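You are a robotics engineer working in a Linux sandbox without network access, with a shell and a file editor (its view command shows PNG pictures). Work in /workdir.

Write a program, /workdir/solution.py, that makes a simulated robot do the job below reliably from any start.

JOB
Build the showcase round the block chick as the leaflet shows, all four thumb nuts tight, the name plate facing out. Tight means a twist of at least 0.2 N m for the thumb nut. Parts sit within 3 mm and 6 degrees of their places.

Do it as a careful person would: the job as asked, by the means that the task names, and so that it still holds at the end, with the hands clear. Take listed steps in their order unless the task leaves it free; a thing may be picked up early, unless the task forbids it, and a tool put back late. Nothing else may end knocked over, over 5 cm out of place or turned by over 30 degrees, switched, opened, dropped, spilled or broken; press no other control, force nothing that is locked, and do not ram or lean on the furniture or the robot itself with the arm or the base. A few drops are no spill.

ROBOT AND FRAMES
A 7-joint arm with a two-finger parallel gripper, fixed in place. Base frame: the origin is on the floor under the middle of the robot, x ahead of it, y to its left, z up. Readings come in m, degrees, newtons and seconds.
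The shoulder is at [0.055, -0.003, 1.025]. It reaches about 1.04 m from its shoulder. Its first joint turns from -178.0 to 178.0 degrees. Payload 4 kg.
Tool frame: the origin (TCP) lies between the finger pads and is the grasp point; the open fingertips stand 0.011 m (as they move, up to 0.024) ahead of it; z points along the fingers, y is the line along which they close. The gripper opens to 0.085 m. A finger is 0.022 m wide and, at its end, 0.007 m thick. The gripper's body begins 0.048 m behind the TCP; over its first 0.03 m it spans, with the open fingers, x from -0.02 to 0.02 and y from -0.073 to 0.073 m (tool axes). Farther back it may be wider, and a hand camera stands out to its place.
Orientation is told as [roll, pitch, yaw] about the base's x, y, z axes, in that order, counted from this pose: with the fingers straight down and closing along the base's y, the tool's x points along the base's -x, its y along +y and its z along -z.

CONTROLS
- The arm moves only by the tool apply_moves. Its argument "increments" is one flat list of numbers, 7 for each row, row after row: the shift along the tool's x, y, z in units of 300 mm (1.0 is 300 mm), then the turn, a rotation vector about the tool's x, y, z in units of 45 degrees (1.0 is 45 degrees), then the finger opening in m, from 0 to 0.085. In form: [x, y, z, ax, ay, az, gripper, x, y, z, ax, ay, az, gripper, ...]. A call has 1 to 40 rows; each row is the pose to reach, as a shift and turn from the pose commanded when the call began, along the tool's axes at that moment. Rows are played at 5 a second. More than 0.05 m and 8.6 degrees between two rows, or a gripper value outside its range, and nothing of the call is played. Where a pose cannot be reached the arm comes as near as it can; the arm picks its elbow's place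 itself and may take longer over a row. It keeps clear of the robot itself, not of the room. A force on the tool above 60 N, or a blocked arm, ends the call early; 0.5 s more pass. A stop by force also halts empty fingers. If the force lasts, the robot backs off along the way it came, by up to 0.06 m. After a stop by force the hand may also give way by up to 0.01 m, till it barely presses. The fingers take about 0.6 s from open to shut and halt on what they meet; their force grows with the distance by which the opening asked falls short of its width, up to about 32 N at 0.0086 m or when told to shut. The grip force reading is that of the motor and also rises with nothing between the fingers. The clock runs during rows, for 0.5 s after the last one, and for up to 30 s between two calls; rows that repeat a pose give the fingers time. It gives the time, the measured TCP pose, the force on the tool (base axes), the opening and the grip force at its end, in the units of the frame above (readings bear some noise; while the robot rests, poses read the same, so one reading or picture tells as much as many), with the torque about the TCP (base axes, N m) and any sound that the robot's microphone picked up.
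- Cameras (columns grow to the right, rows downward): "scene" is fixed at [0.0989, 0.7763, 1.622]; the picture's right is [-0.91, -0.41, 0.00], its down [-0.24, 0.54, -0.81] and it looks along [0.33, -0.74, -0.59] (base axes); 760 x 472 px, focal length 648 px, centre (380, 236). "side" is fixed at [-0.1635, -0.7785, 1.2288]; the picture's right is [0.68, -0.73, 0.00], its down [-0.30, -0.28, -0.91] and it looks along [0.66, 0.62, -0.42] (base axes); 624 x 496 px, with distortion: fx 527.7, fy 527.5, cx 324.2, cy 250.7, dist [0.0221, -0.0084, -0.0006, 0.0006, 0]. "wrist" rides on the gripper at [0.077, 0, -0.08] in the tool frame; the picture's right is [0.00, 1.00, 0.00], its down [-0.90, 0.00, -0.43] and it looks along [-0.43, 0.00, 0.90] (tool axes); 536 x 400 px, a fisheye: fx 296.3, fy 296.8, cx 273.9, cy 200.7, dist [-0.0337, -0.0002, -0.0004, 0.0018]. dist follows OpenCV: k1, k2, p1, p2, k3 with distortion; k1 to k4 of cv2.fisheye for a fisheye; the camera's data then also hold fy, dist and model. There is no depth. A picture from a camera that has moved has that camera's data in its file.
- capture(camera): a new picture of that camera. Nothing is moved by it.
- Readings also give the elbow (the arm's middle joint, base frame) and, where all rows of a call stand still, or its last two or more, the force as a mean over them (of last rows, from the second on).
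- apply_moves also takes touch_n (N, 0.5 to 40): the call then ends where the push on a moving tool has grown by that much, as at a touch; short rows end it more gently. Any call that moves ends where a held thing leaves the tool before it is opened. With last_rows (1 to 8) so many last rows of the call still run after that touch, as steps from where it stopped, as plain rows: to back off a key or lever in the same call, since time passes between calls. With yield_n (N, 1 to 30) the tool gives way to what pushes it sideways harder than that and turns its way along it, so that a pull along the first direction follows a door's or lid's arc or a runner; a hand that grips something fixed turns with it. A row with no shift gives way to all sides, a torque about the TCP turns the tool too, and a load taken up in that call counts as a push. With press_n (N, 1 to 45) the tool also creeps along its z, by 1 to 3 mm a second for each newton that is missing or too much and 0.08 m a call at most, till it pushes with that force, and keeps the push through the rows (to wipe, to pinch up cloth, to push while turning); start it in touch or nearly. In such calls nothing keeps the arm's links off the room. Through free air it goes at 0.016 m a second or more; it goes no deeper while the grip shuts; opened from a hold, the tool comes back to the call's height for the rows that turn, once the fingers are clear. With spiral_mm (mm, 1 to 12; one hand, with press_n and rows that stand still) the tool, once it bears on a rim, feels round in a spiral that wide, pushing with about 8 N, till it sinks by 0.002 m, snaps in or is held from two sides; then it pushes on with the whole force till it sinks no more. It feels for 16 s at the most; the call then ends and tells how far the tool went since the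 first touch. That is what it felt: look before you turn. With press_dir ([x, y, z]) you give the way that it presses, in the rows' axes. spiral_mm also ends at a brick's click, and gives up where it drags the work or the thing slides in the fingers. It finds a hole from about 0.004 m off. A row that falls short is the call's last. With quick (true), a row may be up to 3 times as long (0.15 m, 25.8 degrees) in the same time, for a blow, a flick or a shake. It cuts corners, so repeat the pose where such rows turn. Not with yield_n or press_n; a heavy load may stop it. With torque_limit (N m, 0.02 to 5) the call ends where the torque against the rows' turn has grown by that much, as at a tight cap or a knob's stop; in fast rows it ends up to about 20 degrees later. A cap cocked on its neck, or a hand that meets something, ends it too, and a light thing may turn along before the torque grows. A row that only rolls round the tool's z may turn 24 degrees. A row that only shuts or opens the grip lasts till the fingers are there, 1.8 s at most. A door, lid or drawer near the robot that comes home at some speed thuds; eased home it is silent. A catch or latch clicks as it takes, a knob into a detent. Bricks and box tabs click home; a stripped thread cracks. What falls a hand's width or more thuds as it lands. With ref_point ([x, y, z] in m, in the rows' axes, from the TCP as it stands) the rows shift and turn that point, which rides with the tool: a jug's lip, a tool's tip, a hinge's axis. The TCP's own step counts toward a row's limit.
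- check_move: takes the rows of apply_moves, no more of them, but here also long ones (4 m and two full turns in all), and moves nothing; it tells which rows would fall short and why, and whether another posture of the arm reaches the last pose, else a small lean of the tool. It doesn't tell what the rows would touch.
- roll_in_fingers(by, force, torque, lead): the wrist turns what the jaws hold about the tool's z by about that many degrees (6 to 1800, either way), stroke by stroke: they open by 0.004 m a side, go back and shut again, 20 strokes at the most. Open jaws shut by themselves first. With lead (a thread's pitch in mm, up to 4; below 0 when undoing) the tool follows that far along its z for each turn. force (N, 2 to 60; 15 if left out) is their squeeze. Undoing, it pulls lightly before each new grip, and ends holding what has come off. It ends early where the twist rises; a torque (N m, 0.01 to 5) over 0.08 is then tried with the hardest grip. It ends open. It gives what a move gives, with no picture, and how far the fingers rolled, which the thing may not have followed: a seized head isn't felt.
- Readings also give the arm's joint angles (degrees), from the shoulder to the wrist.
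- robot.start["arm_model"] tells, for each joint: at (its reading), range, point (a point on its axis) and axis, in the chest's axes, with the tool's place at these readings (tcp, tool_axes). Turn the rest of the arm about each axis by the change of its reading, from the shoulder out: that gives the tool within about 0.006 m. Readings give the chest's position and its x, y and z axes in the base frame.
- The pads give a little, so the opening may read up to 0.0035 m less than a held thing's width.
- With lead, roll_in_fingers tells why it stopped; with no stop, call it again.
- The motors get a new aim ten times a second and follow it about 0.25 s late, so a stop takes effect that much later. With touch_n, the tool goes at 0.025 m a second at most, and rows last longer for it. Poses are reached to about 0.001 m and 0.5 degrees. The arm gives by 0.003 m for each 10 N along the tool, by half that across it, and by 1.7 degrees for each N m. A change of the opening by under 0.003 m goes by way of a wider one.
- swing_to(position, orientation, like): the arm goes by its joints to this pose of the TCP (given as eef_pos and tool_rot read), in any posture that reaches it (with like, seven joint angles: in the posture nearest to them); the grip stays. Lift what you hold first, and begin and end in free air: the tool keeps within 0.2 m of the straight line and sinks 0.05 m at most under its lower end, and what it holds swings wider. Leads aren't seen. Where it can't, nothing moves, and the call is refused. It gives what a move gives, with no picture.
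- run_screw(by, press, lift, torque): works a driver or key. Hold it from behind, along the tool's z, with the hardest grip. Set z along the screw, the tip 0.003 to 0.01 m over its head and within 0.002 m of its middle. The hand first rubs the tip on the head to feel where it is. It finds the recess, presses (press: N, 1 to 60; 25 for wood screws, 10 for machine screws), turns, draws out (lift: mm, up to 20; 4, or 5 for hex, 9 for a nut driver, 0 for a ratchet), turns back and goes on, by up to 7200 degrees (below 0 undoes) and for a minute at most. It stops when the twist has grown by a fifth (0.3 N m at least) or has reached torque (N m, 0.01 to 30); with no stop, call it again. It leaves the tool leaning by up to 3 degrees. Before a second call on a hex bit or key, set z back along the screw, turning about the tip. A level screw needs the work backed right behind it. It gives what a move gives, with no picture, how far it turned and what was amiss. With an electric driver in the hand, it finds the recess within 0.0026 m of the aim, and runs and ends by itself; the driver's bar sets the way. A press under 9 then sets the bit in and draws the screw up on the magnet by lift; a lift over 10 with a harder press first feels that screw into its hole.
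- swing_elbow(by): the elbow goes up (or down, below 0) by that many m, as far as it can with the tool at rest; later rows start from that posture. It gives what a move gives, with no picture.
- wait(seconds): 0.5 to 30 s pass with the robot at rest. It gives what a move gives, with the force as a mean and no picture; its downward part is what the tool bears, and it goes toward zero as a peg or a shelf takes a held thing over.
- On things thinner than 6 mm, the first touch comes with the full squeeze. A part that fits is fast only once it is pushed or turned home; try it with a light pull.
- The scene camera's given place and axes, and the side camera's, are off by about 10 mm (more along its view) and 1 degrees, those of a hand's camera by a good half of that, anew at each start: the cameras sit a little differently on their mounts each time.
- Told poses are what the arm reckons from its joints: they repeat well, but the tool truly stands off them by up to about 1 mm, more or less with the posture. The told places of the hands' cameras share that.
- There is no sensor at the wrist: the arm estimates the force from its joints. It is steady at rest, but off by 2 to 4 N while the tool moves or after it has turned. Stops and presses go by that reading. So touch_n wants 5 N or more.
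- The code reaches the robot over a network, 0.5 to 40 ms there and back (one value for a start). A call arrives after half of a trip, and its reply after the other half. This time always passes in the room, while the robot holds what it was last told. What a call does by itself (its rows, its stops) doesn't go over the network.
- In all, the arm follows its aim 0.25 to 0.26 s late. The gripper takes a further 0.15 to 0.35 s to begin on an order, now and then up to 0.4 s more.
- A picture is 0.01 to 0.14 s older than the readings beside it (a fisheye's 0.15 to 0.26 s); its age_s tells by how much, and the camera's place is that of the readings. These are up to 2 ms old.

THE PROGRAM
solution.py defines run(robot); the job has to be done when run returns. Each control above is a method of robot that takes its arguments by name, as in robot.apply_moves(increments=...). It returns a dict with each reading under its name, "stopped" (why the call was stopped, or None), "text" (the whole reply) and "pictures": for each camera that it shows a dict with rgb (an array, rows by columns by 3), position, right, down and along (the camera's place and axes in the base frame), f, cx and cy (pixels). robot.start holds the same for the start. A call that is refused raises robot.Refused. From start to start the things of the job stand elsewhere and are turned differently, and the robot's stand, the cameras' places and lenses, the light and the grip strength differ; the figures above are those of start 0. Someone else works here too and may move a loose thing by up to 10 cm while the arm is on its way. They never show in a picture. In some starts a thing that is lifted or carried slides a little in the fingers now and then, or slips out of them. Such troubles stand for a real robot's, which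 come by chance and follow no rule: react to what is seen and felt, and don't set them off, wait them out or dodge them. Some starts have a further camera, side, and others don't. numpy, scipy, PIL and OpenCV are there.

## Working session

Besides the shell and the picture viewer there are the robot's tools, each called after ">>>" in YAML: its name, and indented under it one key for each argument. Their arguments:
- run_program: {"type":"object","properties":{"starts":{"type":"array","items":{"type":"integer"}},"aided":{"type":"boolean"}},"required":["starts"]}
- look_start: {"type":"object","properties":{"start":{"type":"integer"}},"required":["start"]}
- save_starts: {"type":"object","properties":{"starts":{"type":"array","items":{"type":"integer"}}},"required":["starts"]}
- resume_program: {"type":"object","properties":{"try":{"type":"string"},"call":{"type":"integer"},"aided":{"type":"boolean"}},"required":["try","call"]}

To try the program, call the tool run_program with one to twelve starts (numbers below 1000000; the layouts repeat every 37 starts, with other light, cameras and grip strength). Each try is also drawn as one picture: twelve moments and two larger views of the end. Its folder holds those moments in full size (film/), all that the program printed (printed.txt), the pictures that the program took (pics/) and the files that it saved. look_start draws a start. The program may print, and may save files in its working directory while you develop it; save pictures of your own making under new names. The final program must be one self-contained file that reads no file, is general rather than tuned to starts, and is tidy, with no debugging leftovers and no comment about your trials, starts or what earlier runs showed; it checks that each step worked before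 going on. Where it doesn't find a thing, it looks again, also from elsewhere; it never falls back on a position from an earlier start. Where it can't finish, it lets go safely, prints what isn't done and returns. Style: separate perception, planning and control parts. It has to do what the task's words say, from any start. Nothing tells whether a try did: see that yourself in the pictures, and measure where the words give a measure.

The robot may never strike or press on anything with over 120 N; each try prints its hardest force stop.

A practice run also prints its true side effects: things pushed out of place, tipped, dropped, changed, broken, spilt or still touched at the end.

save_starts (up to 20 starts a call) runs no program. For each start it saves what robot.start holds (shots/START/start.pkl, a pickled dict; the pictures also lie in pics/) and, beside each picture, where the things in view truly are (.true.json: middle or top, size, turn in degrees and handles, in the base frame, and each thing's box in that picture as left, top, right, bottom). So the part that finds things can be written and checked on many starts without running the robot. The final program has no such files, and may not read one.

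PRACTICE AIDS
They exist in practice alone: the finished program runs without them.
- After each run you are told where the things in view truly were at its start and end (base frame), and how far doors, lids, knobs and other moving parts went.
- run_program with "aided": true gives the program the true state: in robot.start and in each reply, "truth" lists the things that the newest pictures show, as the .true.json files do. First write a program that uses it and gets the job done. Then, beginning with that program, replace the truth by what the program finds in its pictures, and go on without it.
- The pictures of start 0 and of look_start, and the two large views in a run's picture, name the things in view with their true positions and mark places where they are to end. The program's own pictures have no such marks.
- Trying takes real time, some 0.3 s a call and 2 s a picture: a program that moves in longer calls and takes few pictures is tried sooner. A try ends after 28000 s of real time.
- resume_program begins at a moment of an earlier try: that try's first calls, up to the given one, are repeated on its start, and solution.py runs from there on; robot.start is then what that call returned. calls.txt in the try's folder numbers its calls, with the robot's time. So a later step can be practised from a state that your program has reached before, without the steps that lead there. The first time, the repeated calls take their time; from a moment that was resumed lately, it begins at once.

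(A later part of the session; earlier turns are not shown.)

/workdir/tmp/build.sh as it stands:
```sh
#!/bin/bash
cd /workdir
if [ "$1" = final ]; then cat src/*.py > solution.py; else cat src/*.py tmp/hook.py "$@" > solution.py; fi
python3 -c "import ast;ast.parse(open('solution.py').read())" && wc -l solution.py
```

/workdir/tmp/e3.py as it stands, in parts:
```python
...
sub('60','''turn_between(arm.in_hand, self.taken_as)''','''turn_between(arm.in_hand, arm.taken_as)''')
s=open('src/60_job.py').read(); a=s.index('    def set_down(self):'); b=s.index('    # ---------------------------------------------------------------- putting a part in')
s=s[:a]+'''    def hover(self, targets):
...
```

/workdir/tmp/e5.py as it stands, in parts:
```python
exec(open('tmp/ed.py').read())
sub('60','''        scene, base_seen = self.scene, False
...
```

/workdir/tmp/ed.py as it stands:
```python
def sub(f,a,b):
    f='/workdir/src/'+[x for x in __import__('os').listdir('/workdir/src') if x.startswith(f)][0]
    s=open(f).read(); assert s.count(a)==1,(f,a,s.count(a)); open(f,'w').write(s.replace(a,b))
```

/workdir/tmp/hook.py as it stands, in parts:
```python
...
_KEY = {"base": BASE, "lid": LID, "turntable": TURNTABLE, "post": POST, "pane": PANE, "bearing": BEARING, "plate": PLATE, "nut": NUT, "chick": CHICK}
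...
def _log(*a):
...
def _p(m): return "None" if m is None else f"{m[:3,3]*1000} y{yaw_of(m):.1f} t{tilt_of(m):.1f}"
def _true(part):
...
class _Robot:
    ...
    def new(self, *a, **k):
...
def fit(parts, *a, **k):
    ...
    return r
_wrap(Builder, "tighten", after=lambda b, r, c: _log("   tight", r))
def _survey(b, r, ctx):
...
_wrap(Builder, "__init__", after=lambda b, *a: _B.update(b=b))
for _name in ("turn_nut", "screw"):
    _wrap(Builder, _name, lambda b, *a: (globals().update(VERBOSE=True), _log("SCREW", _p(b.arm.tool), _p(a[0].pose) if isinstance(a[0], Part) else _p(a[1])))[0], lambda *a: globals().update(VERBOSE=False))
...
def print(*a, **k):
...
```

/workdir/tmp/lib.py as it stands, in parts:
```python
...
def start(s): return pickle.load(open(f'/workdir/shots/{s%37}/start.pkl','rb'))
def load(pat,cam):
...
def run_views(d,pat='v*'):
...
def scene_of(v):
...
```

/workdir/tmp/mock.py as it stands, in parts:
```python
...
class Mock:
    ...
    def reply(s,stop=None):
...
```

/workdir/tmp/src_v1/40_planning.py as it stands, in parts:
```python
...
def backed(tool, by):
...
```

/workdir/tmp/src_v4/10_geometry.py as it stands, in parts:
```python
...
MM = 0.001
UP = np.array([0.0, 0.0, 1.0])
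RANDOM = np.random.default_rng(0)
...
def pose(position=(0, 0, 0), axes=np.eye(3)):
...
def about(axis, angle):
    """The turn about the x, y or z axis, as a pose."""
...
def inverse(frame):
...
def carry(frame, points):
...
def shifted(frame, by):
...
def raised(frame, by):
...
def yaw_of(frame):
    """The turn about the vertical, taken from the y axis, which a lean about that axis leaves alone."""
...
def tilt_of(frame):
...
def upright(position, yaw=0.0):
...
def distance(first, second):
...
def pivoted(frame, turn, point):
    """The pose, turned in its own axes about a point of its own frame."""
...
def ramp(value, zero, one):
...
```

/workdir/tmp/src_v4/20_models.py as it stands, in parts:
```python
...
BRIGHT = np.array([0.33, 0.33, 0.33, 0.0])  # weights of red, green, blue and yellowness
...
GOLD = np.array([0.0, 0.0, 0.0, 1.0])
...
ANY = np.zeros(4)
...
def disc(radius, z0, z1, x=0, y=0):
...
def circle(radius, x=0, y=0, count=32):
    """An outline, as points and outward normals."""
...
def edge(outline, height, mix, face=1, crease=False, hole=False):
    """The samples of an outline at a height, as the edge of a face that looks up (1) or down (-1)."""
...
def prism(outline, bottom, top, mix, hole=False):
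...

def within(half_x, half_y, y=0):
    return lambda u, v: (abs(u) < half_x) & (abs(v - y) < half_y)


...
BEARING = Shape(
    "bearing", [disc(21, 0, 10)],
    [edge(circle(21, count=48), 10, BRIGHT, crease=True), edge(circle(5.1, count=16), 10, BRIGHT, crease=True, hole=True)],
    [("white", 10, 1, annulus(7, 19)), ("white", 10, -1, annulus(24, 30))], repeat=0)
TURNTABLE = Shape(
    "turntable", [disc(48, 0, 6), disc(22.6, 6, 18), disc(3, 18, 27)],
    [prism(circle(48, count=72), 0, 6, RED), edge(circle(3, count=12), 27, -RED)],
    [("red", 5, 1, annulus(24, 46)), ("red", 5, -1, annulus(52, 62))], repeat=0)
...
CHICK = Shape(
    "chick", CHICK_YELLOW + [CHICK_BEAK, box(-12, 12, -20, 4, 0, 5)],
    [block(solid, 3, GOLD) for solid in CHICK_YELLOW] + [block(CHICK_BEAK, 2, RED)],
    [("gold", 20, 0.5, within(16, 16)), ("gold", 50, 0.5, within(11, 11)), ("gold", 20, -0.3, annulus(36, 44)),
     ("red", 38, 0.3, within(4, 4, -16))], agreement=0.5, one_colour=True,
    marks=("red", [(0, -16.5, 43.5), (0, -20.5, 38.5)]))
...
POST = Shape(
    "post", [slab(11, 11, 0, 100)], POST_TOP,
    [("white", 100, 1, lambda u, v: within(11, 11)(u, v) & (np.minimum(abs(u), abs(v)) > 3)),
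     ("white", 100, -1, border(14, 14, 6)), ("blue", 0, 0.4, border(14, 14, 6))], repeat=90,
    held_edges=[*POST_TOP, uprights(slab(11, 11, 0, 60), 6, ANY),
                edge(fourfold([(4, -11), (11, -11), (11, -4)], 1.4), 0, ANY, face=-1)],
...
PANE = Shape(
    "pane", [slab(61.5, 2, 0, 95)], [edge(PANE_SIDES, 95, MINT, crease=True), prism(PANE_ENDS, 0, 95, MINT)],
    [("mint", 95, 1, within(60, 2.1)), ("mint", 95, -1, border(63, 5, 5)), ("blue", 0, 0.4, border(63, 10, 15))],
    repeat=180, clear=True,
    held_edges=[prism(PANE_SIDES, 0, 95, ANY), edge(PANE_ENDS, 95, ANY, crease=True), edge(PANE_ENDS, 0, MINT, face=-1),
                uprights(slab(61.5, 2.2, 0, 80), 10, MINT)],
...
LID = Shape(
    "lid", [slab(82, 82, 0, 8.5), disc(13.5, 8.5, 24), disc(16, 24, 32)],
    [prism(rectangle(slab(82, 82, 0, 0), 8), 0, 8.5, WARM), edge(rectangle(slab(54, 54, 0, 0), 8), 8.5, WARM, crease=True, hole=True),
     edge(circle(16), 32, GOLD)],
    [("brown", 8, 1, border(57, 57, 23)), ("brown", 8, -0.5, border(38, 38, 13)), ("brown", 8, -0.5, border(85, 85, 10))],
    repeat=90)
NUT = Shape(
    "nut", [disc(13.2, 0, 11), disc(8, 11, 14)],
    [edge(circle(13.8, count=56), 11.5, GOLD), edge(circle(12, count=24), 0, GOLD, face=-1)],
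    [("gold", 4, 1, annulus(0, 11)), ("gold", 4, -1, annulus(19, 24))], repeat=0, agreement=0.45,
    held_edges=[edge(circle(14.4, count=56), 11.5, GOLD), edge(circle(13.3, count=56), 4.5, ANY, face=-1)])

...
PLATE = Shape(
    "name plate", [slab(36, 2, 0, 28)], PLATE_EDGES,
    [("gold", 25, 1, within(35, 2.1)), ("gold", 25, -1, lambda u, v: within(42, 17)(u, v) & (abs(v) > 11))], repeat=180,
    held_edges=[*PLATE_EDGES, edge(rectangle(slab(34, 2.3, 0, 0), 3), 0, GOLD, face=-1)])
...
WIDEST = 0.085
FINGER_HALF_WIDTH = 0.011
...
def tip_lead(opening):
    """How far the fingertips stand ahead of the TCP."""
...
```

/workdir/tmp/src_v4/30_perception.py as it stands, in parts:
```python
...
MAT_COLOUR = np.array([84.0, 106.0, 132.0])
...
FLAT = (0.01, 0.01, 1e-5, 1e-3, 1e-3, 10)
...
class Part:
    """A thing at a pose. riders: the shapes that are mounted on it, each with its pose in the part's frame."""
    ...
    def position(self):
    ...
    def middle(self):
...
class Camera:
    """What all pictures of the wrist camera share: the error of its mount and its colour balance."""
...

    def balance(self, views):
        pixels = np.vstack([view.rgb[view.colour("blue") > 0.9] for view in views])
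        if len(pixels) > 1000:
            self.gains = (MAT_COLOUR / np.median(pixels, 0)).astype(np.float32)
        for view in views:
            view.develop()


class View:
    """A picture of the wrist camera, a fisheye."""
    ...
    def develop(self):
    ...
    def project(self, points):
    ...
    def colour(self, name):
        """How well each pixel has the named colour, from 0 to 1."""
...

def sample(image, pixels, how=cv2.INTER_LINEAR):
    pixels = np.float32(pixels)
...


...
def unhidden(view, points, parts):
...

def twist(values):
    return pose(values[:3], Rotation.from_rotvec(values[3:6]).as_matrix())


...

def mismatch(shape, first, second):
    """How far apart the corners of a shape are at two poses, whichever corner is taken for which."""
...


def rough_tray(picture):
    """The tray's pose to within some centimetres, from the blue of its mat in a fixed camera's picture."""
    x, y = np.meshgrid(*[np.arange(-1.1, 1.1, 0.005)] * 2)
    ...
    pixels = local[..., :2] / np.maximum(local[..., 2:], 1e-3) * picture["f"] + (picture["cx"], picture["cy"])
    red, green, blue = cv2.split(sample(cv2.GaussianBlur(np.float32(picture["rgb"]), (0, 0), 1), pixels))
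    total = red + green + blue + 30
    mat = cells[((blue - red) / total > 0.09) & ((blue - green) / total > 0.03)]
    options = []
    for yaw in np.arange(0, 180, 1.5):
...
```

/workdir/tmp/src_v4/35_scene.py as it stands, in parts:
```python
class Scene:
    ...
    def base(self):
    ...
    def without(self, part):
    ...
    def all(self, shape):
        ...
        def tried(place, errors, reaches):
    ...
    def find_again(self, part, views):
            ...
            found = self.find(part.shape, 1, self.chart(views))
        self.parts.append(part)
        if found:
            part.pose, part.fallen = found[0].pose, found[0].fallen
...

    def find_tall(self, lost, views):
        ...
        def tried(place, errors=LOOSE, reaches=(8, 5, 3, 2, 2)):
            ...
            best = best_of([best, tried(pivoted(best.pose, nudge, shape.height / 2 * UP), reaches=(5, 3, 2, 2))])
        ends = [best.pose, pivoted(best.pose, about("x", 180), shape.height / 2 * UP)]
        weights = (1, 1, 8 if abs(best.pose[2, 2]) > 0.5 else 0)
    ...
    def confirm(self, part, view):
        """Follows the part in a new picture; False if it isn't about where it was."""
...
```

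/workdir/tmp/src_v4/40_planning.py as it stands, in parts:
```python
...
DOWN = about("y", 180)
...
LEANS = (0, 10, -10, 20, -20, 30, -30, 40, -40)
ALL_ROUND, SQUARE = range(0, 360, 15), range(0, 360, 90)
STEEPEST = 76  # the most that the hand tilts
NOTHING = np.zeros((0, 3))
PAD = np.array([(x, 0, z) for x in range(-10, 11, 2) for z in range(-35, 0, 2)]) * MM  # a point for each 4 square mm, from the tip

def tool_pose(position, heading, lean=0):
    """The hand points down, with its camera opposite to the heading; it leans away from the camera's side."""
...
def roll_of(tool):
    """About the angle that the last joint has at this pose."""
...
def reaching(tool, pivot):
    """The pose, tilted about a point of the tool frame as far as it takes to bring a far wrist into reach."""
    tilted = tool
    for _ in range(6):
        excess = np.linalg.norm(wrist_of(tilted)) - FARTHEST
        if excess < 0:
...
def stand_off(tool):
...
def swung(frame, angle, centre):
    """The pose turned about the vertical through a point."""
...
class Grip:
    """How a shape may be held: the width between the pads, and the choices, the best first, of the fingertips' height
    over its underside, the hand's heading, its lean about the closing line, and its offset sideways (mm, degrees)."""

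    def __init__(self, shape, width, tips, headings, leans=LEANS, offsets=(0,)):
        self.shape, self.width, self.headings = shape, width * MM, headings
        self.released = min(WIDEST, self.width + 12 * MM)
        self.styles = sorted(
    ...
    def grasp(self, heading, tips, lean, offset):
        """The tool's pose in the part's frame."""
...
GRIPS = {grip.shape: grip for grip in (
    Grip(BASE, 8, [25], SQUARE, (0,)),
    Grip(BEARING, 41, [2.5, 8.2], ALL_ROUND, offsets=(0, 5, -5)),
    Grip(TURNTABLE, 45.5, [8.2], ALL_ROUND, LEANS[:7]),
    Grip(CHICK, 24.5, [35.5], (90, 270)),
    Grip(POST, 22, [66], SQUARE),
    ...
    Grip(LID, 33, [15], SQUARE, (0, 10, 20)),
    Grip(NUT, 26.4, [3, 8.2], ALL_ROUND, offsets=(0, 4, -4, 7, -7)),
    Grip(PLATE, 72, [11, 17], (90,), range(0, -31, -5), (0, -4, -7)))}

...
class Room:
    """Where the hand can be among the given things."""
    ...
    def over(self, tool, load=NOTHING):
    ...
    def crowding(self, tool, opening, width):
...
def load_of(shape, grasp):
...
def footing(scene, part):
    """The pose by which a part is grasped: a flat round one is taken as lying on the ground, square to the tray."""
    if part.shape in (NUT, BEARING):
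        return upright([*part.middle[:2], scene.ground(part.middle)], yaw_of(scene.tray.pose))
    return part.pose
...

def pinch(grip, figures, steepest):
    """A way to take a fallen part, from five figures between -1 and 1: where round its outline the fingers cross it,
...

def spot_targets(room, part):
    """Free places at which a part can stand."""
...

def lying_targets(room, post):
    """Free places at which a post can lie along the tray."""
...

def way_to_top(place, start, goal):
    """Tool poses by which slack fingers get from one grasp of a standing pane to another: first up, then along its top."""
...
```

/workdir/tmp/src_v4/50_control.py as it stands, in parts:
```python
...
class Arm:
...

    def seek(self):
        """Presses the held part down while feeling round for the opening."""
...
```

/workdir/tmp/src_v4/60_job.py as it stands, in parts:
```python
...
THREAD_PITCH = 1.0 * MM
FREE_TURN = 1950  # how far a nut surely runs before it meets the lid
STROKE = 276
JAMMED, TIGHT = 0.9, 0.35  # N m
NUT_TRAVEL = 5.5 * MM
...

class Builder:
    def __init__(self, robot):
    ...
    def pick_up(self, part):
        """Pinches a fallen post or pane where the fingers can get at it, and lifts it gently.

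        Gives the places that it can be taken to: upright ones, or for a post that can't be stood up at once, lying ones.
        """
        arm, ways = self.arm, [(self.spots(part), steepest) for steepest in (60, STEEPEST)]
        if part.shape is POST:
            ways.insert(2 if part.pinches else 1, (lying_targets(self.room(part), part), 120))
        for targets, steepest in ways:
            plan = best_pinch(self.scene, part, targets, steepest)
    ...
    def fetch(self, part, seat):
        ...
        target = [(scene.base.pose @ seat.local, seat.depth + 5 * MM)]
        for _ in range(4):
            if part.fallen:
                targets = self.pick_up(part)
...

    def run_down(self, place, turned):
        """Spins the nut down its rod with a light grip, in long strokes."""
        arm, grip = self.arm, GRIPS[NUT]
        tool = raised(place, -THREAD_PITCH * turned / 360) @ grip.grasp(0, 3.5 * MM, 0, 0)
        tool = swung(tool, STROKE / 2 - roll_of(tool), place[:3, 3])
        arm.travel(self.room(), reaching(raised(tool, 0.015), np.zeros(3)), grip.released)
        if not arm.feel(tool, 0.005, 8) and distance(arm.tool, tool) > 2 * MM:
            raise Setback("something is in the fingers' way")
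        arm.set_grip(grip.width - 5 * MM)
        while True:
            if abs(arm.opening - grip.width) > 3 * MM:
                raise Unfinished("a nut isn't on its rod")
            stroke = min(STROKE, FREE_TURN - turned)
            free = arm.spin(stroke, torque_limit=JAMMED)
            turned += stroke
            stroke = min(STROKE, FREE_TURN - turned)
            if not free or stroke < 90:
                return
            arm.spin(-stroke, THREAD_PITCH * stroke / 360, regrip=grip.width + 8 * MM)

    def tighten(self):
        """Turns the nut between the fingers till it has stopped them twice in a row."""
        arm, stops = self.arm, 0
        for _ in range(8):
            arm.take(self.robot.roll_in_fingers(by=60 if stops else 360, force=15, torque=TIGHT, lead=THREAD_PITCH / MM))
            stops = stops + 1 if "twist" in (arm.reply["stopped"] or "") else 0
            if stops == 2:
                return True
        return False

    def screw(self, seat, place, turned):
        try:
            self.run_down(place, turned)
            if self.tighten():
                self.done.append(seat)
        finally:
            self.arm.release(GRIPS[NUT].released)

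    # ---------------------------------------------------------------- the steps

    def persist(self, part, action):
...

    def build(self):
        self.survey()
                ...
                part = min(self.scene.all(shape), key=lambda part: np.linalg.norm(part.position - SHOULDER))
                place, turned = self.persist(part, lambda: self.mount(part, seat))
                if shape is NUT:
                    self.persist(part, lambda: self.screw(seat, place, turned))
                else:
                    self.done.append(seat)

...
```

>>> save_starts:
  starts: [100,101,102,103,104,105,106,107,108,109,110,111,112,113,114,115,116,117,118,119]

```text
shots/100: start.pkl, pics/000_scene.true.json, pics/000_wrist.true.json, pics/000_side.true.json
shots/101: start.pkl, pics/000_scene.true.json, pics/000_wrist.true.json, pics/000_side.true.json
shots/102: start.pkl, pics/000_scene.true.json, pics/000_wrist.true.json, pics/000_side.true.json
shots/103: start.pkl, pics/000_scene.true.json, pics/000_wrist.true.json, pics/000_side.true.json
shots/104: start.pkl, pics/000_scene.true.json, pics/000_wrist.true.json, pics/000_side.true.json
shots/105: start.pkl, pics/000_scene.true.json, pics/000_wrist.true.json, pics/000_side.true.json
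shots/106: start.pkl, pics/000_scene.true.json, pics/000_wrist.true.json, pics/000_side.true.json
shots/107: start.pkl, pics/000_scene.true.json, pics/000_wrist.true.json, pics/000_side.true.json
shots/108: start.pkl, pics/000_scene.true.json, pics/000_wrist.true.json, pics/000_side.true.json
shots/109: start.pkl, pics/000_scene.true.json, pics/000_wrist.true.json, pics/000_side.true.json
shots/110: start.pkl, pics/000_scene.true.json, pics/000_wrist.true.json, pics/000_side.true.json
shots/111: start.pkl, pics/000_scene.true.json, pics/000_wrist.true.json, pics/000_side.true.json
shots/112: start.pkl, pics/000_scene.true.json, pics/000_wrist.true.json, pics/000_side.true.json
shots/113: start.pkl, pics/000_scene.true.json, pics/000_wrist.true.json, pics/000_side.true.json
shots/114: start.pkl, pics/000_scene.true.json, pics/000_wrist.true.json, pics/000_side.true.json
shots/115: start.pkl, pics/000_scene.true.json, pics/000_wrist.true.json, pics/000_side.true.json
shots/116: start.pkl, pics/000_scene.true.json, pics/000_wrist.true.json, pics/000_side.true.json
shots/117: start.pkl, pics/000_scene.true.json, pics/000_wrist.true.json, pics/000_side.true.json
shots/118: start.pkl, pics/000_scene.true.json, pics/000_wrist.true.json, pics/000_side.true.json
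shots/119: start.pkl, pics/000_scene.true.json, pics/000_wrist.true.json, pics/000_side.true.json
```

>>> save_starts:
  starts: [120,121,122,123,124,125,126,127,128,129,130,131,132,133,134,135,136,137,138,139]

```text
shots/120: start.pkl, pics/000_scene.true.json, pics/000_wrist.true.json, pics/000_side.true.json
shots/121: start.pkl, pics/000_scene.true.json, pics/000_wrist.true.json, pics/000_side.true.json
shots/122: start.pkl, pics/000_scene.true.json, pics/000_wrist.true.json, pics/000_side.true.json
shots/123: start.pkl, pics/000_scene.true.json, pics/000_wrist.true.json, pics/000_side.true.json
shots/124: start.pkl, pics/000_scene.true.json, pics/000_wrist.true.json, pics/000_side.true.json
shots/125: start.pkl, pics/000_scene.true.json, pics/000_wrist.true.json, pics/000_side.true.json
shots/126: start.pkl, pics/000_scene.true.json, pics/000_wrist.true.json, pics/000_side.true.json
shots/127: start.pkl, pics/000_scene.true.json, pics/000_wrist.true.json, pics/000_side.true.json
shots/128: start.pkl, pics/000_scene.true.json, pics/000_wrist.true.json, pics/000_side.true.json
shots/129: start.pkl, pics/000_scene.true.json, pics/000_wrist.true.json, pics/000_side.true.json
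shots/130: start.pkl, pics/000_scene.true.json, pics/000_wrist.true.json, pics/000_side.true.json
shots/131: start.pkl, pics/000_scene.true.json, pics/000_wrist.true.json, pics/000_side.true.json
shots/132: start.pkl, pics/000_scene.true.json, pics/000_wrist.true.json, pics/000_side.true.json
shots/133: start.pkl, pics/000_scene.true.json, pics/000_wrist.true.json, pics/000_side.true.json
shots/134: start.pkl, pics/000_scene.true.json, pics/000_wrist.true.json, pics/000_side.true.json
shots/135: start.pkl, pics/000_scene.true.json, pics/000_wrist.true.json, pics/000_side.true.json
shots/136: start.pkl, pics/000_scene.true.json, pics/000_wrist.true.json, pics/000_side.true.json
shots/137: start.pkl, pics/000_scene.true.json, pics/000_wrist.true.json, pics/000_side.true.json
shots/138: start.pkl, pics/000_scene.true.json, pics/000_wrist.true.json, pics/000_side.true.json
shots/139: start.pkl, pics/000_scene.true.json, pics/000_wrist.true.json, pics/000_side.true.json
```

>>> save_starts:
  starts: [140,141,142,143,144,145,146,147,148,149,150,151,152,153,154,155,156,157,158,159]

```text
shots/140: start.pkl, pics/000_scene.true.json, pics/000_wrist.true.json, pics/000_side.true.json
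shots/141: start.pkl, pics/000_scene.true.json, pics/000_wrist.true.json, pics/000_side.true.json
shots/142: start.pkl, pics/000_scene.true.json, pics/000_wrist.true.json, pics/000_side.true.json
shots/143: start.pkl, pics/000_scene.true.json, pics/000_wrist.true.json, pics/000_side.true.json
shots/144: start.pkl, pics/000_scene.true.json, pics/000_wrist.true.json, pics/000_side.true.json
shots/145: start.pkl, pics/000_scene.true.json, pics/000_wrist.true.json, pics/000_side.true.json
shots/146: start.pkl, pics/000_scene.true.json, pics/000_wrist.true.json, pics/000_side.true.json
shots/147: start.pkl, pics/000_scene.true.json, pics/000_wrist.true.json, pics/000_side.true.json
shots/148: start.pkl, pics/000_scene.true.json, pics/000_wrist.true.json, pics/000_side.true.json
shots/149: start.pkl, pics/000_scene.true.json, pics/000_wrist.true.json, pics/000_side.true.json
shots/150: start.pkl, pics/000_scene.true.json, pics/000_wrist.true.json, pics/000_side.true.json
shots/151: start.pkl, pics/000_scene.true.json, pics/000_wrist.true.json, pics/000_side.true.json
shots/152: start.pkl, pics/000_scene.true.json, pics/000_wrist.true.json, pics/000_side.true.json
shots/153: start.pkl, pics/000_scene.true.json, pics/000_wrist.true.json, pics/000_side.true.json
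shots/154: start.pkl, pics/000_scene.true.json, pics/000_wrist.true.json, pics/000_side.true.json
shots/155: start.pkl, pics/000_scene.true.json, pics/000_wrist.true.json, pics/000_side.true.json
shots/156: start.pkl, pics/000_scene.true.json, pics/000_wrist.true.json, pics/000_side.true.json
shots/157: start.pkl, pics/000_scene.true.json, pics/000_wrist.true.json, pics/000_side.true.json
shots/158: start.pkl, pics/000_scene.true.json, pics/000_wrist.true.json, pics/000_side.true.json
shots/159: start.pkl, pics/000_scene.true.json, pics/000_wrist.true.json, pics/000_side.true.json
```

```bash
cd /workdir; cat > tmp/cast.py <<'E'
exec(open('tmp/lib.py').read())
import os
rows=[]
for s in sorted(map(int,os.listdir('shots'))):
    st=pickle.load(open(f'shots/{s}/start.pkl','rb')); T=json.load(open(glob.glob(f'shots/{s}/pics/*scene*.true.json')[0]))['things']
    ref=rough_tray(start(s)['pictures']['scene'])
    panes=np.array([t['centre'] for t in T if 'pane' in t['name']]); 
    u,v=np.meshgrid(np.linspace(-.35,.35,60),np.linspace(-.13,.13,24)); P=carry(ref,np.stack([u,v,0*u],-1)).reshape(-1,3)
    out=[]
    for cam in ('scene','wrist'):
        p=st['pictures'][cam]
        if cam=='scene':
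            l=(P-p['position'])@np.array([p['right'],p['down'],p['along']]).T; px=l[:,:2]/l[:,2:]*p['f']+(p['cx'],p['cy'])
        else:
            V=View(p,Camera(),0.085); px=V.project(P); px=px[sample(V.free,px)>0.9]
        if len(px)<60: out.append(np.full(3,np.nan)); continue
        c=sample(np.float32(p['rgb']),px); c=c[c.sum(1)>30]; b=(c[:,2]-c[:,0])/(c.sum(1)+30); out.append(np.median(c[b>np.percentile(b,65)],0))
    tr=rough_tray(st['pictures']['scene']); rows.append((s,*out,distance(tr,ref)*1000))
rows.sort(key=lambda r:(r[1][2]-r[1][0])/r[1].sum())
for r in rows[:12]+rows[-6:]: print(r[0],r[1],round((r[1][2]-r[1][0])/(r[1].sum()+30),3),r[2],round((r[2][2]-r[2][0])/(r[2].sum()+30),3),round(r[3]))
W=[r for r in rows if np.isfinite(r[2][0])]; W.sort(key=lambda r:(r[2][2]-r[2][0])/r[2].sum()); print('wrist')
for r in W[:8]+W[-6:]: t=r[2].sum()+20; print(r[0],r[2],'redness %.3f yellowness %.3f'%((r[2][0]-r[2][1])/t,(r[2][1]-r[2][2])/t))
W.sort(key=lambda r:r[2].sum()); print([(r[0],int(r[2].sum())) for r in W[:5]+W[-5:]])
print('bad',[(r[0],round(r[3])) for r in rows if r[3]>30])
E
OMP_NUM_THREADS=1 python3 tmp/cast.py
```

```text
66 [ 90.17  98.01 112.  ] 0.066 [108.35 124.16 140.83] 0.081 2806
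34 [ 84.44  96.28 106.44] 0.069 [108.   128.24 145.16] 0.09 0
149 [71.3  81.17 91.89] 0.075 [100.22 116.11 131.95] 0.084 2880
120 [68.94 81.12 90.92] 0.081 [107.66 123.06 135.92] 0.071 45
113 [ 83.68  97.14 110.77] 0.084 [ 96.91 123.84 150.95] 0.135 28
138 [ 86.09 100.35 116.03] 0.09 [102.62 124.42 143.47] 0.102 27
31 [ 86.63 100.63 116.79] 0.09 [132.06 161.39 190.17] 0.113 0
112 [67.18 76.76 92.01] 0.093 [ 77.9   92.24 109.88] 0.103 32
17 [ 84.37  96.66 115.62] 0.096 [ 78.66  95.08 115.44] 0.115 0
153 [ 77.39  90.67 106.6 ] 0.096 [ 88.95 101.83 121.41] 0.095 63
27 [ 93.51 110.08 128.87] 0.098 [124.88 145.78 168.04] 0.092 0
22 [ 77.29  89.57 107.41] 0.099 [ 96.06 113.21 137.83] 0.111 0
124 [ 73.94  96.02 121.76] 0.149 [ 98.26 126.   155.66] 0.14 29
35 [ 73.73  95.92 121.94] 0.15 [ 83.39 109.12 139.24] 0.154 0
147 [ 64.99  87.96 108.64] 0.15 [ 78.54  96.94 114.68] 0.113 18
20 [ 67.58  87.92 113.07] 0.152 [ 88.42 113.72 145.83] 0.152 0
133 [ 62.47  82.84 105.42] 0.153 [ 80.08 107.15 135.31] 0.157 14
154 [ 91.67 122.05 162.46] 0.174 [105.57 130.8  162.46] 0.133 16
wrist
120 [107.66 123.06 135.92] redness -0.040 yellowness -0.033
7 [121.23 138.53 156.45] redness -0.040 yellowness -0.041
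158 [104.88 118.74 135.81] redness -0.037 yellowness -0.045
66 [108.35 124.16 140.83] redness -0.040 yellowness -0.042
121 [ 95.23 109.03 124.51] redness -0.040 yellowness -0.044
149 [100.22 116.11 131.95] redness -0.043 yellowness -0.043
108 [118.28 138.02 155.93] redness -0.046 yellowness -0.041
123 [ 83.95  98.75 110.85] redness -0.047 yellowness -0.039
18 [109.06 141.28 180.66] redness -0.071 yellowness -0.087
35 [ 83.39 109.12 139.24] redness -0.073 yellowness -0.086
133 [ 80.08 107.15 135.31] redness -0.079 yellowness -0.082
0 [ 91.29 119.92 154.4 ] redness -0.074 yellowness -0.089
128 [ 91.21 122.8  156.37] redness -0.081 yellowness -0.086
6 [ 68.44  98.91 139.21] redness -0.093 yellowness -0.123
[(135, 250), (126, 259), (155, 264), (4, 271), (159, 274), (125, 421), (18, 431), (27, 438), (31, 483), (148, 484)]
bad [(66, 2806), (149, 2880), (120, 45), (112, 32), (153, 63), (108, 136), (122, 48), (145, 105), (148, 55), (100, 47), (123, 54), (116, 60), (105, 63), (142, 61), (111, 51), (132, 30), (151, 56), (146, 47), (159, 61), (137, 35), (157, 49), (101, 35), (150, 30), (115, 41), (144, 50), (140, 30), (107, 41), (114, 31), (128, 35), (156, 40)]
```

```bash
cd /workdir; cat > tmp/e1.py <<'E'
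exec(open('tmp/ed.py').read())
sub('30','''    """The tray's pose to within some centimetres, from the blue of its mat in a fixed camera's picture."""''','''    """The tray's pose to within some centimetres: its mat is the bluest large thing in a fixed camera's picture."""''')
sub('30','''    red, green, blue = cv2.split(sample(cv2.GaussianBlur(np.float32(picture["rgb"]), (0, 0), 1), pixels))
    total = red + green + blue + 30
    mat = cells[((blue - red) / total > 0.09) & ((blue - green) / total > 0.03)]
''','''    blue = blueness(picture["rgb"])
    mat = cells[sample(np.float32(blue > np.percentile(blue, 96) - 0.05), pixels) > 0.5]
''')
sub('30','''    def balance(self, views):
        pixels = np.vstack([view.rgb[view.colour("blue") > 0.9] for view in views])
        if len(pixels) > 1000:
            self.gains = (MAT_COLOUR / np.median(pixels, 0)).astype(np.float32)
        for view in views:
            view.develop()
''','''    def balance(self, views):
        """Sets the gains by the mat, which is the bluest large thing in the pictures."""
        pixels, blue = (np.array(values) for values in zip(*((view.rgb, blueness(view.rgb)) for view in views)))
        self.gains = np.float32(MAT_COLOUR / np.median(pixels[blue > np.percentile(blue, 88) - 0.04], 0))
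        for view in views:
            view.develop()
''')
sub('30','''def sample(image, pixels''','''def blueness(rgb):
    red, green, blue = cv2.split(cv2.GaussianBlur(np.float32(rgb), (0, 0), 1))
    return (blue - red) / (red + green + blue + 30)


def sample(image, pixels''')
E
python3 tmp/e1.py; cat > tmp/cast2.py <<'E'
exec(open('tmp/lib.py').read())
import os
def fixed(s):
    T=json.load(open(glob.glob(f'shots/{s}/pics/*scene*.true.json')[0]))['things']; return T
E_=[]
for s in sorted(map(int,os.listdir('shots'))):
    st=pickle.load(open(f'shots/{s}/start.pkl','rb')); tr=rough_tray(st['pictures']['scene']); T=fixed(s)
    P=[t for t in T if 'pane' in t['name']]; L=carry(inverse(tr),np.mean([t['centre'] for t in P],0))
    b=blueness(st['pictures']['scene']['rgb']); E_.append((s,len(P),L[0]*1000,L[1]*1000,(yaw_of(tr)-P[0]['yaw']+45)%90-45,np.mean(b>np.percentile(b,96)-0.05)))
E_=np.array(E_); ok=E_[:,1]==4; print(np.percentile(np.c_[abs(E_[ok,2]),E_[ok,3:]],[0,2,10,50,90,98,100],axis=0)); print(E_[~ok])
for d in sorted(glob.glob('runs/019_*'))[:12]:
    fs=sorted(glob.glob(d+'/v*.pkl'))
    if not fs: continue
    V=run_views(d[5:],'v00*'); cam=V[0].camera; old=cam.gains.copy(); cam.balance(V); print(d,old,cam.gains/old, np.mean([v.colour('blue').mean() for v in V]).round(2))
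E
OMP_NUM_THREADS=1 python3 tmp/cast2.py
```

```text
[[ 27.9  -26.45  -3.     0.05]
 [ 78.62 -15.18  -3.     0.05]
 [125.    -6.82  -3.     0.06]
 [299.19   8.16  -0.     0.07]
 [318.97  26.34   1.5    0.1 ]
 [327.35  40.47   1.59   0.11]
 [328.74  47.48   4.5    0.12]]
[]
runs/019_start38 [0.95 0.96 0.94] [1.   0.99 0.99] 0.22
runs/019_start39 [0.88 0.94 0.98] [1.02 1.   1.01] 0.23
runs/019_start41 [0.88 0.94 0.98] [1.01 1.   1.  ] 0.24
runs/019_start42 [1.01 1.09 1.14] [1.02 1.02 1.03] 0.23
runs/019_start48 [0.91 0.98 1.06] [1.08 1.08 1.11] 0.23
runs/019_start51 [0.81 0.83 0.86] [1.   0.99 1.  ] 0.24
runs/019_start52 [1.31 1.41 1.52] [0.97 0.96 0.98] 0.23
runs/019_start57 [0.89 0.95 1.01] [1.02 1.01 1.02] 0.23
runs/019_start61 [0.99 0.96 0.96] [1. 1. 1.] 0.23
runs/019_start62 [1.02 1.08 1.08] [1. 1. 1.] 0.23
runs/019_start70 [0.93 0.95 0.96] [1.01 1.   1.  ] 0.23
```

```bash
cd /workdir; cp -r src tmp/src_v5; cat > tmp/e2.py <<'E'
exec(open('tmp/ed.py').read())
# ---- models
sub('20','''    "nut", [disc(13.2, 0, 11), disc(8, 11, 14)],''','''    "nut", [disc(13.2, 4, 11.5), disc(7.5, 0, 4), disc(9.5, 11.5, 14)],''')
sub('20','''    held_edges=[edge(circle(14.4, count=56), 11.5, GOLD), edge(circle(13.3, count=56), 4.5, ANY, face=-1)])''',
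'''    held_edges=[edge(circle(14.4, count=56), 11.5, GOLD), edge(circle(13.3, count=56), 4.5, ANY, face=-1)],
    fallen_edges=[prism(circle(13.6, count=48), 4.3, 11.5, ANY), edge(circle(7.2, count=24), 0, ANY, face=-1),
                  edge(circle(2.6, count=12), 0, BRIGHT, face=-1, hole=True)])''')
# ---- perception
sub('30','''def twist(values):''','''def hole_shows(nut, view):
    """Whether the picture shows a dark hole on top of a nut, which then lies upside down."""
    x, y = np.meshgrid(*[np.arange(-10, 10.1, 0.5)] * 2)
    top = carry(nut.pose, nut.shape.height / 2 * UP) + np.stack([x, y, 0 * x + 7], -1) * MM
    brightness = cv2.GaussianBlur(sample(view.image, view.project(top))[..., :2].sum(2), (0, 0), 1.5)
    filled = cv2.morphologyEx(brightness, cv2.MORPH_CLOSE, cv2.getStructuringElement(cv2.MORPH_ELLIPSE, (17, 17)))
    return np.min((brightness / (filled + 1))[np.hypot(x, y) < 4.5])


def twist(values):''')
# ---- planning
sub('40','''PAD = np.array([(x, 0, z) for x in range(-10, 11, 2) for z in range(-35, 0, 2)]) * MM  # a point for each 4 square mm, from the tip''',
'''PAD = np.array([(x, 0, z) for x in np.arange(-10.5, 11) for z in np.arange(-35.5, 0)]) * MM  # each square mm, from the tip''')
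sub('40','''over its underside, the hand's heading, its lean about the closing line, and its offset sideways (mm, degrees)."""

    def __init__(self, shape, width, tips, headings, leans=LEANS, offsets=(0,)):
        self.shape, self.width, self.headings = shape, width * MM, headings''','''over its underside, the hand's heading, its lean about the closing line, and its offset sideways (mm, degrees).
    area: how many square mm of a pad ought to bear on it when it is picked up after a fall."""

    def __init__(self, shape, width, tips, headings, leans=LEANS, offsets=(0,), area=440):
        self.shape, self.width, self.headings, self.area = shape, width * MM, headings, area''')
sub('40','''Grip(CHICK, 24.5, [35.5], (90, 270)),''','''Grip(CHICK, 24.5, [35.5], (90, 270), area=300),''')
sub('40','''offsets=(0, 4, -4, 7, -7)),''','''offsets=(0, 4, -4, 7, -7), area=60),''')
sub('40','''(0, -4, -7)))}''','''(0, -4, -7), area=80))}''')
sub('40','''    if part.shape in (NUT, BEARING):
        return upright''','''    if part.shape in (NUT, BEARING) and not part.fallen:
        return upright''')
s=open('src/40_planning.py').read()
a=s.index('def pinch(grip'); b=s.index('def spot_targets')
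s=s[:a]+'''def pinch(grip, heading, figures, steepest):
    """A way to take a fallen part, from five figures between -1 and 1: where round its outline the fingers cross it,
    their lean, how far askew to its faces they come, how deep they go, and how wide they open.

    Gives the price, the tool's pose in the part's frame before and after the part has come round to the pads, and the opening.
    """
    shape, lead = grip.shape, tip_lead(grip.width)
    half = max(FINGER_HALF_WIDTH, shape.solids[0, 3 if heading % 180 else 1])
    along, lean, askew = figures[:3] * (half + min(0.05, shape.height), steepest, 60 * shape.clear)
    depth = np.interp(figures[3], (-1, 0, 1), (0.006, 0.014, 0.034))
    play = np.interp(figures[4], (-1, 0, 1), (0.005, 0.013, 0.03))
    crossing = about("z", heading) @ tool_pose((np.clip(along, -half, half), 0, shape.height - max(0, abs(along) - half)), 0, lean)
    slant = np.radians(askew)
    before = crossing @ about("x", askew) @ pose((0, depth * np.tan(slant) / 2, depth - lead))
    after = backed(crossing, lead - depth * (1 + 1 / np.cos(slant)) / 2)
    area = min(np.sum(inside(shape.solids, carry(after, PAD + (0, side * (grip.width / 2 - 0.7 * MM), lead)))) for side in (-1, 1))
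    price = 7 * ramp(area / grip.area, 1, 0.23) ** 2 + 0.1 * abs(askew) if area > 0.23 * grip.area else np.inf
    return price, before, after, min(WIDEST, grip.width / np.cos(slant) + depth * abs(np.tan(slant)) + play)


def best_pinch(scene, part, targets, steepest):
    """The cheapest way found to take a fallen part to one of the targets, with a lean of at most steepest; None if there is none.

    Gives the pose that the part is taken to have, the grasps before and after it has come round, and the opening.
    """
    shape, grip = part.shape, GRIPS[part.shape]
    room, itself, everything = (Room(scene, things) for things in (scene.without(part), [part], scene.things))
    ends = [(0, part.pose)] + [(3, turned_over(shape, part.pose))] * (shape in (POST, PANE))
    places = [(*end, heading) for end in ends for heading in (ALL_ROUND if shape is NUT else SQUARE)]

    def costs(price, place, heading, figures):
        more, before, after, opening = pinch(grip, heading, figures, steepest)
        tool = place @ before
        yield price + more + tilt_price(tool) + 4 * ramp(abs(roll_of(tool)), 110, 170)
        yield sum(6 for tried in part.pinches if distance(tool, tried) < 0.025 and tool[:3, 2] @ tried[:3, 2] > 0.95)
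        yield itself.crowding(tool, opening, opening if shape.clear else grip.width + 4 * MM)
        yield room.cost(tool, opening, grip.width, load_of(shape, before))
        yield from (0.3 * everything.crowding(raised(stand_off(tool), rise), opening, opening) for rise in (0, 0.03, 0.06))
        yield best_placing(room, grip, after, targets, roll_of(tool))[0]

    best = []
    for trial in range(24000):
        if best and trial > 20000:
            _, k, figures = best[RANDOM.integers(len(best))]
            figures = np.clip(figures + RANDOM.normal(size=5) * 0.2 * RANDOM.random(), -1, 1)
        else:
            k, figures = RANDOM.integers(len(places)), RANDOM.uniform(-1, 1, 5)
        total, bound = 0, best[-1][0] if len(best) == 8 else np.inf
        if all((total := total + cost) < bound for cost in costs(*places[k], figures)):
            best = sorted([*best, (total, k, figures)], key=lambda option: option[0])[:8]
    if not best:
        return None
    _, k, figures = best[0]
    return places[k][1], *pinch(grip, places[k][2], figures, steepest)[1:]


'''+s[b:]
a=s.index('def lying_targets'); b=s.index('def way_to_top')
s=s[:a]+'''def lying_targets(room, part):
    """Free places at which a post can lie along the tray, or a nut stand on its edge."""
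    shape, yaw = part.shape, yaw_of(room.scene.tray.pose)
    lying = pose(shape.solids[0, 1] * UP) @ about("y", 90) @ pose(-shape.height / 2 * UP)
    return [(upright(spot, yaw + turn) @ lying, 0) for spot in room.free_spots(part, yaw, shape.height)
            for turn in range(0, 360, 180 if shape is POST else 45)]


'''+s[b:]
open('src/40_planning.py','w').write(s)
sub('20','''def within(half_x''','''def inside(solids, points):
    """Which of the points lie in one of the solids."""
    offset = (2 * points[:, None] - solids[:, 0:6:2] - solids[:, 1:6:2]) / (solids[:, 1:6:2] - solids[:, 0:6:2])
    return np.any((abs(offset).max(2) < 1) & (solids[:, 6] * np.hypot(offset[..., 0], offset[..., 1]) < 1), 1)


def within(half_x''')
sub('30','''def mismatch(shape''','''def turned_over(shape, place):
    return pivoted(place, about("x", 180), shape.height / 2 * UP)


def mismatch(shape''')
sub('35','''pivoted(best.pose, about("x", 180), shape.height / 2 * UP)]''','''turned_over(shape, best.pose)]''')
# ---- control
sub('50','''    def seek(self):''','''    def twist(self, angle, slack, torque):
        """Grips anew, as hard as it can, and rolls slowly; True if it met that torque."""
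        self.grip = 0.0
        self.send([((0, 0, 0), (0, 0, 0), opening) for opening in (slack, self.grip)], self.command)
        rows = [((0, 0, 0), (0, 0, each), self.grip) for each in np.arange(2, angle + 1, 2)]
        self.send(rows, self.command @ about("z", angle), torque_limit=torque)
        return "torque" in (self.reply["stopped"] or "")

    def seek(self):''')
# ---- job
sub('60','''FREE_TURN = 1950  # how far a nut surely runs before it meets the lid
STROKE = 276
JAMMED, TIGHT = 0.9, 0.35  # N m''','''FULL_TURN = 2300  # enough to bring a nut down on the lid
STROKE = 276
JAMMED, FIRM_TWIST, TIGHT = 0.9, 0.4, 0.22  # N m''')
s=open('src/60_job.py').read()
a=s.index('    def run_down('); b=s.index('    # ---------------------------------------------------------------- the steps')
s=s[:a]+'''    def run_down(self, place, turned):
        """Spins the nut down its rod with a light grip, in long strokes, and tightens it; False if it doesn't get tight."""
        arm, grip = self.arm, GRIPS[NUT]
        light, slack = grip.width - 5 * MM, grip.width + 8 * MM
        tool = raised(place, -THREAD_PITCH * turned / 360) @ grip.grasp(0, 3.5 * MM, 0, 0)
        tool = swung(tool, STROKE / 2 - roll_of(tool), place[:3, 3])
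        arm.travel(self.room(), reaching(raised(tool, 0.015), np.zeros(3)), grip.released)
        if not any(arm.feel(tool, 0.005, 8) or distance(arm.tool, tool) < 2 * MM for _ in range(2)):
            raise OffTheRod
        arm.set_grip(light)
        while turned < 2 * FULL_TURN:
            if abs(arm.opening - grip.width) > 3 * MM:
                raise OffTheRod
            stroke = min(STROKE, FULL_TURN + 20 - turned) if turned < FULL_TURN else STROKE
            free = arm.spin(stroke, torque_limit=JAMMED)
            turned += stroke
            if turned >= FULL_TURN or not free:
                arm.spin(min(-1, arm.roll - 90), regrip=slack)
                if self.tighten(slack):
                    return True
            arm.grip = light
            arm.spin(min(-1, arm.roll - STROKE / 2), THREAD_PITCH * stroke / 360 * (turned < FULL_TURN), regrip=slack)
        return False

    def tighten(self, slack):
        """Twists the nut till several strokes have met enough torque. They are short, as the reading drifts in long ones."""
        stops = 0
        self.arm.twist(36, slack, FIRM_TWIST)
        for stroke in range(12):
            stops += self.arm.twist(12, slack, TIGHT)
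            if stops == 4 or (stroke == 5 and not stops):
                break
        return stops == 4

    def screw(self, place, turned):
        try:
            return self.run_down(place, turned)
        finally:
            self.arm.release(GRIPS[NUT].released)

'''+s[b:]
open('src/60_job.py','w').write(s)
sub('60','''class Builder:''','''class OffTheRod(Exception):
    """The fingers don't find the nut that was left on a rod."""


class Builder:''')
sub('60','''    def build(self):''','''    def fill(self, seat, part):
        """Mounts the part, and screws it down if it is a nut; False if that doesn't get tight."""
        for _ in range(3):
            place, turned = self.persist(part, lambda: self.mount(part, seat))
            with suppress(OffTheRod):
                return part.shape is not NUT or self.persist(part, lambda: self.screw(place, turned))
            print("nut: it isn't on its rod; trying again")
            self.scene.base.riders.pop()
            self.scene.parts.append(part)
            self.lost.append(part)
        raise Unfinished("a nut doesn't stay on its rod")

    def build(self):''')
sub('60','''                place, turned = self.persist(part, lambda: self.mount(part, seat))
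                if shape is NUT:
                    self.persist(part, lambda: self.screw(seat, place, turned))
                else:
                    self.done.append(seat)''','''                if self.fill(seat, part):
                    self.done.append(seat)''')
sub('60','''        """Pinches a fallen post or pane where the fingers can get at it, and lifts it gently.

        Gives the places that it can be taken to: upright ones, or for a post that can't be stood up at once, lying ones.
        """
        arm, ways = self.arm, [(self.spots(part), steepest) for steepest in (60, STEEPEST)]
        if part.shape is POST:
            ways.insert(2 if part.pinches else 1, (lying_targets(self.room(part), part), 120))
''','''        """Pinches a fallen part where the fingers can get at it, and lifts it gently.

        Gives the places that it can be taken to: upright ones, or for a post or a nut that can't be stood up at once, others.
        """
        arm, spots = self.arm, self.spots(part)
        ways = [(spots, steepest) for steepest in (60, STEEPEST) if tilt_of(part.pose) < 140 or part.shape is not NUT]
        if part.shape is POST:
            ways.insert(2 if part.pinches else 1, (lying_targets(self.room(part), part), 120))
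        if part.shape is NUT:
            ways += [(lying_targets(self.room(part), part), 180), ([(turned_over(NUT, spot), 0) for spot, _ in spots], 180)]
''')
sub('60','''        for _ in range(4):
            if part.fallen:''','''        for _ in range(6):
            if part.fallen:''')
E
python3 tmp/e2.py; cat > tmp/n2.py <<'E'
exec(open('tmp/lib.py').read())
import re
for d in sorted(glob.glob('runs/019_*')):
    t=open(d+'/log.txt').read(); out=[]
    for k in re.findall(r'v(\d+) confirm nut',t):
        v=run_views(d[5:],f'v{int(k):03d}*')[0]; sc=scene_of(v); p=min(sc.all(NUT),key=lambda p:np.linalg.norm(p.position-v.state['tool'][:3,3])); sc.confirm(p,v)
        out.append(f'{k}:{hole_shows(p,v):.2f}')
    print(d[9:],' '.join(out))
E
OMP_NUM_THREADS=1 python3 tmp/n2.py
```

```text
start38 75:0.94 78:0.97 80:0.98 83:0.96 86:0.95
start39 67:0.97 70:0.95 73:0.96 77:0.32 83:0.32 90:0.24 96:0.29 102:0.31 108:0.26 113:1.00 115:0.99
start41 73:0.95 76:0.97 80:0.27
start42 65:0.87 67:0.96 70:0.97 73:0.98 76:0.97
start48 11:0.97 15:0.96 79:0.85 81:0.99 84:0.96 98:0.95 112:0.70 126:0.05 130:0.05 144:0.91 158:0.07 172:1.00
start51 71:0.89 73:0.96 76:0.98 79:0.96 83:0.99
start52 11:0.98 74:0.96 76:0.97 79:0.98 82:0.98 85:0.97
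start57 70:0.98 73:0.94 76:0.97 79:0.98 81:0.98
start61 11:0.92 93:0.99 95:0.99 99:0.27
start62 11:0.97 72:0.98 74:0.97 77:0.96 79:0.97 82:0.96 85:0.97
start66 
start70 11:0.99 84:0.97 87:0.99 90:0.97 94:0.97 97:0.97
```

```bash
cd /workdir; cat > tmp/e3.py <<'E'
exec(open('tmp/ed.py').read())
sub('30','''    return np.min((brightness / (filled + 1))[np.hypot(x, y) < 4.5])''','''    return np.min((brightness / (filled + 1))[np.hypot(x, y) < 4.5]) < 0.55''')
sub('35','''        self.parts.append(part)
        if found:''','''        if found and part.shape is NUT and np.mean([hole_shows(found[0], view) for view in views if unhidden(view, found[0].middle[None], self.things)[0]]) > 0.5:
            found = [Part(NUT, turned_over(NUT, found[0].pose), fallen=True)]
            fit(found, views, self.things, FLAT, (4, 3, 2))
        self.parts.append(part)
        if found:''')
E
python3 tmp/e3.py; cat > tmp/x_fall.py <<'E'


# ---- experiment: drop small parts on the way to the base
import random
SETBACKS, LIMIT = 14, 760
def _things():
    T = _B.get("truth") or []
    return T["things"] if isinstance(T, dict) else T
def _drop(self, part, rnd, rows=(2, 17)):
    arm, sc = self.arm, self.scene
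    self.grasp(part, *best_grasp(self.room(part), part, self.spots(part) if part.shape not in (LID, PLATE) else [(part.pose, 0)], arm.roll)[1:])
    room = self.room(part); start = arm.command
    goal = room.over(shifted(start, (sc.base.position - part.position) * (1, 1, 0) * 0.8), arm.load)
    way = arm.line(start, raised(start, 0.03), 0.01); way += room.route(way[-1], arm.roll, goal, arm.load)
    k = min(len(way), rnd.randint(*rows)); arm.play(way[:k] + [way[k - 1]])
    arm.let_be(); arm.set_grip(min(WIDEST, arm.opening + 0.012)); _log("DROP", part.shape.name, k, _p(part.pose))
    arm.move(room.over(arm.command))
def _dbuild(self):
    self.survey(); sc, arm = self.scene, self.arm
    rnd = random.Random(int(abs(sc.base.position[0] * 1e6)))
    def restore(part):
        for _ in range(5):
            if not part.fallen: return
            self.set_down(self.pick_up(part))
    for shape in (CHICK, PLATE, BEARING, TURNTABLE):
        part = sc.all(shape)[0]
        try: _drop(self, part, rnd)
        except Setback as e: _log("NO DROP", e); continue
        list(self.views_round(np.array([*part.position[:2], sc.tray.position[2]]), 0.27))
        T = [t for t in _things() if any(k in t["name"] and s is shape for k, s in _KEY.items())]
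        if T:
            _log("LANDED", shape.name, T[0]["centre"], T[0]["yaw"], "tilt", T[0]["tilt"], "z", round((T[0]["centre"][2] - sc.tray.position[2]) * 1000))
            part.pose = upright(np.array(T[0]["centre"]) - shape.height / 2 * UP, T[0]["yaw"]); list(self.views_round(part.middle, 0.22))
        else: _log("LANDED", shape.name, "unseen")
    nuts = sc.all(NUT)
    for n in range(7):
        part = nuts[n % 4]
        if part not in sc.parts: continue
        try:
            _drop(self, part, rnd, (6, 17)); self.lost.append(part)
            self.persist(part, lambda: restore(part))
            self.search(part); _log("RESULT", "fallen" if part.fallen else "upright", _true(part))
        except (Unfinished, Setback) as e:
            _log("RESULT failed", e); self.lost.clear(); sc.parts.remove(part)
            if arm.part: arm.release(0.05)
Builder.build = _dbuild
E
sed -i 's/^_wrap(Builder, "tighten", after=lambda b, r, c: /_wrap(Builder, "tighten", after=lambda b, r, c, *a: /; s/for _name in ("turn_nut", "screw"):/for _name in ():/' tmp/hook.py
cat > tmp/p1.py <<'E'
exec(open('tmp/lib.py').read())
v=run_views('019_start39','v083*')[0]; sc=scene_of(v); p=min(sc.all(NUT),key=lambda p:np.linalg.norm(p.position-v.state['tool'][:3,3]))
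p.pose=turned_over(NUT,p.pose); p.fallen=True; print(sc.confirm(p,v)); room=Room(sc,sc.without(p))
for targets,st in ((lying_targets(room,p),180),(spot_targets(room,p),60)):
    t=time.time(); plan=best_pinch(sc,p,targets,st); place,b,a,o=plan
    c,k,turn=best_placing(room,GRIPS[NUT],a,targets,0); new=targets[k][0]@turn
    area=np.sum(inside(NUT.solids,carry(a,PAD+(0,0.0125,tip_lead(0.0264)))))
    print(round(time.time()-t,1),'tip',backed(a,-0.0234)[:3,3]*1000,'tilts',tilt_of(place@a@DOWN),tilt_of(new@a@DOWN),'open',o,'area',area,c); p.pose=new
E
OMP_NUM_THREADS=1 python3 tmp/p1.py; tmp/build.sh tmp/x_fall.py
```

```text
True
2241 solution.py
Traceback (most recent call last):
  File "/workdir/tmp/p1.py", line 5, in <module>
    t=time.time(); plan=best_pinch(sc,p,targets,st); place,b,a,o=plan
                                                     ^^^^^^^^^^^
TypeError: cannot unpack non-iterable NoneType object
```

```bash
cd /workdir; cat > tmp/p2.py <<'E'
exec(open('tmp/lib.py').read())
v=run_views('019_start39','v083*')[0]; sc=scene_of(v); p=min(sc.all(NUT),key=lambda p:np.linalg.norm(p.position-v.state['tool'][:3,3]))
p.pose=turned_over(NUT,p.pose); p.fallen=True; print(sc.confirm(p,v),p.pose[:3,3],sc.tray.position); room=Room(sc,sc.without(p)); itself=Room(sc,[p]); g=GRIPS[NUT]; T=lying_targets(room,p); print(len(T))
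n=np.zeros(6)
for k in range(40000):
    f=RANDOM.uniform(-1,1,5); pr,b,a,o=pinch(g,RANDOM.choice(ALL_ROUND),f,180); tool=p.pose@b
    for i,c in enumerate((lambda:pr,lambda:tilt_price(tool),lambda:itself.crowding(tool,o,g.width+0.004),lambda:room.cost(tool,o,g.width,load_of(NUT,b)),lambda:best_placing(room,g,a,T,0)[0])):
        if c()==np.inf: break
        n[i]+=1
print(n)
E
OMP_NUM_THREADS=1 python3 tmp/p2.py
```

```text
True [ 0.47 -0.26  0.76] [ 0.47 -0.11  0.75]
24
[32551. 13370.    45.    27.     0.     0.]
```

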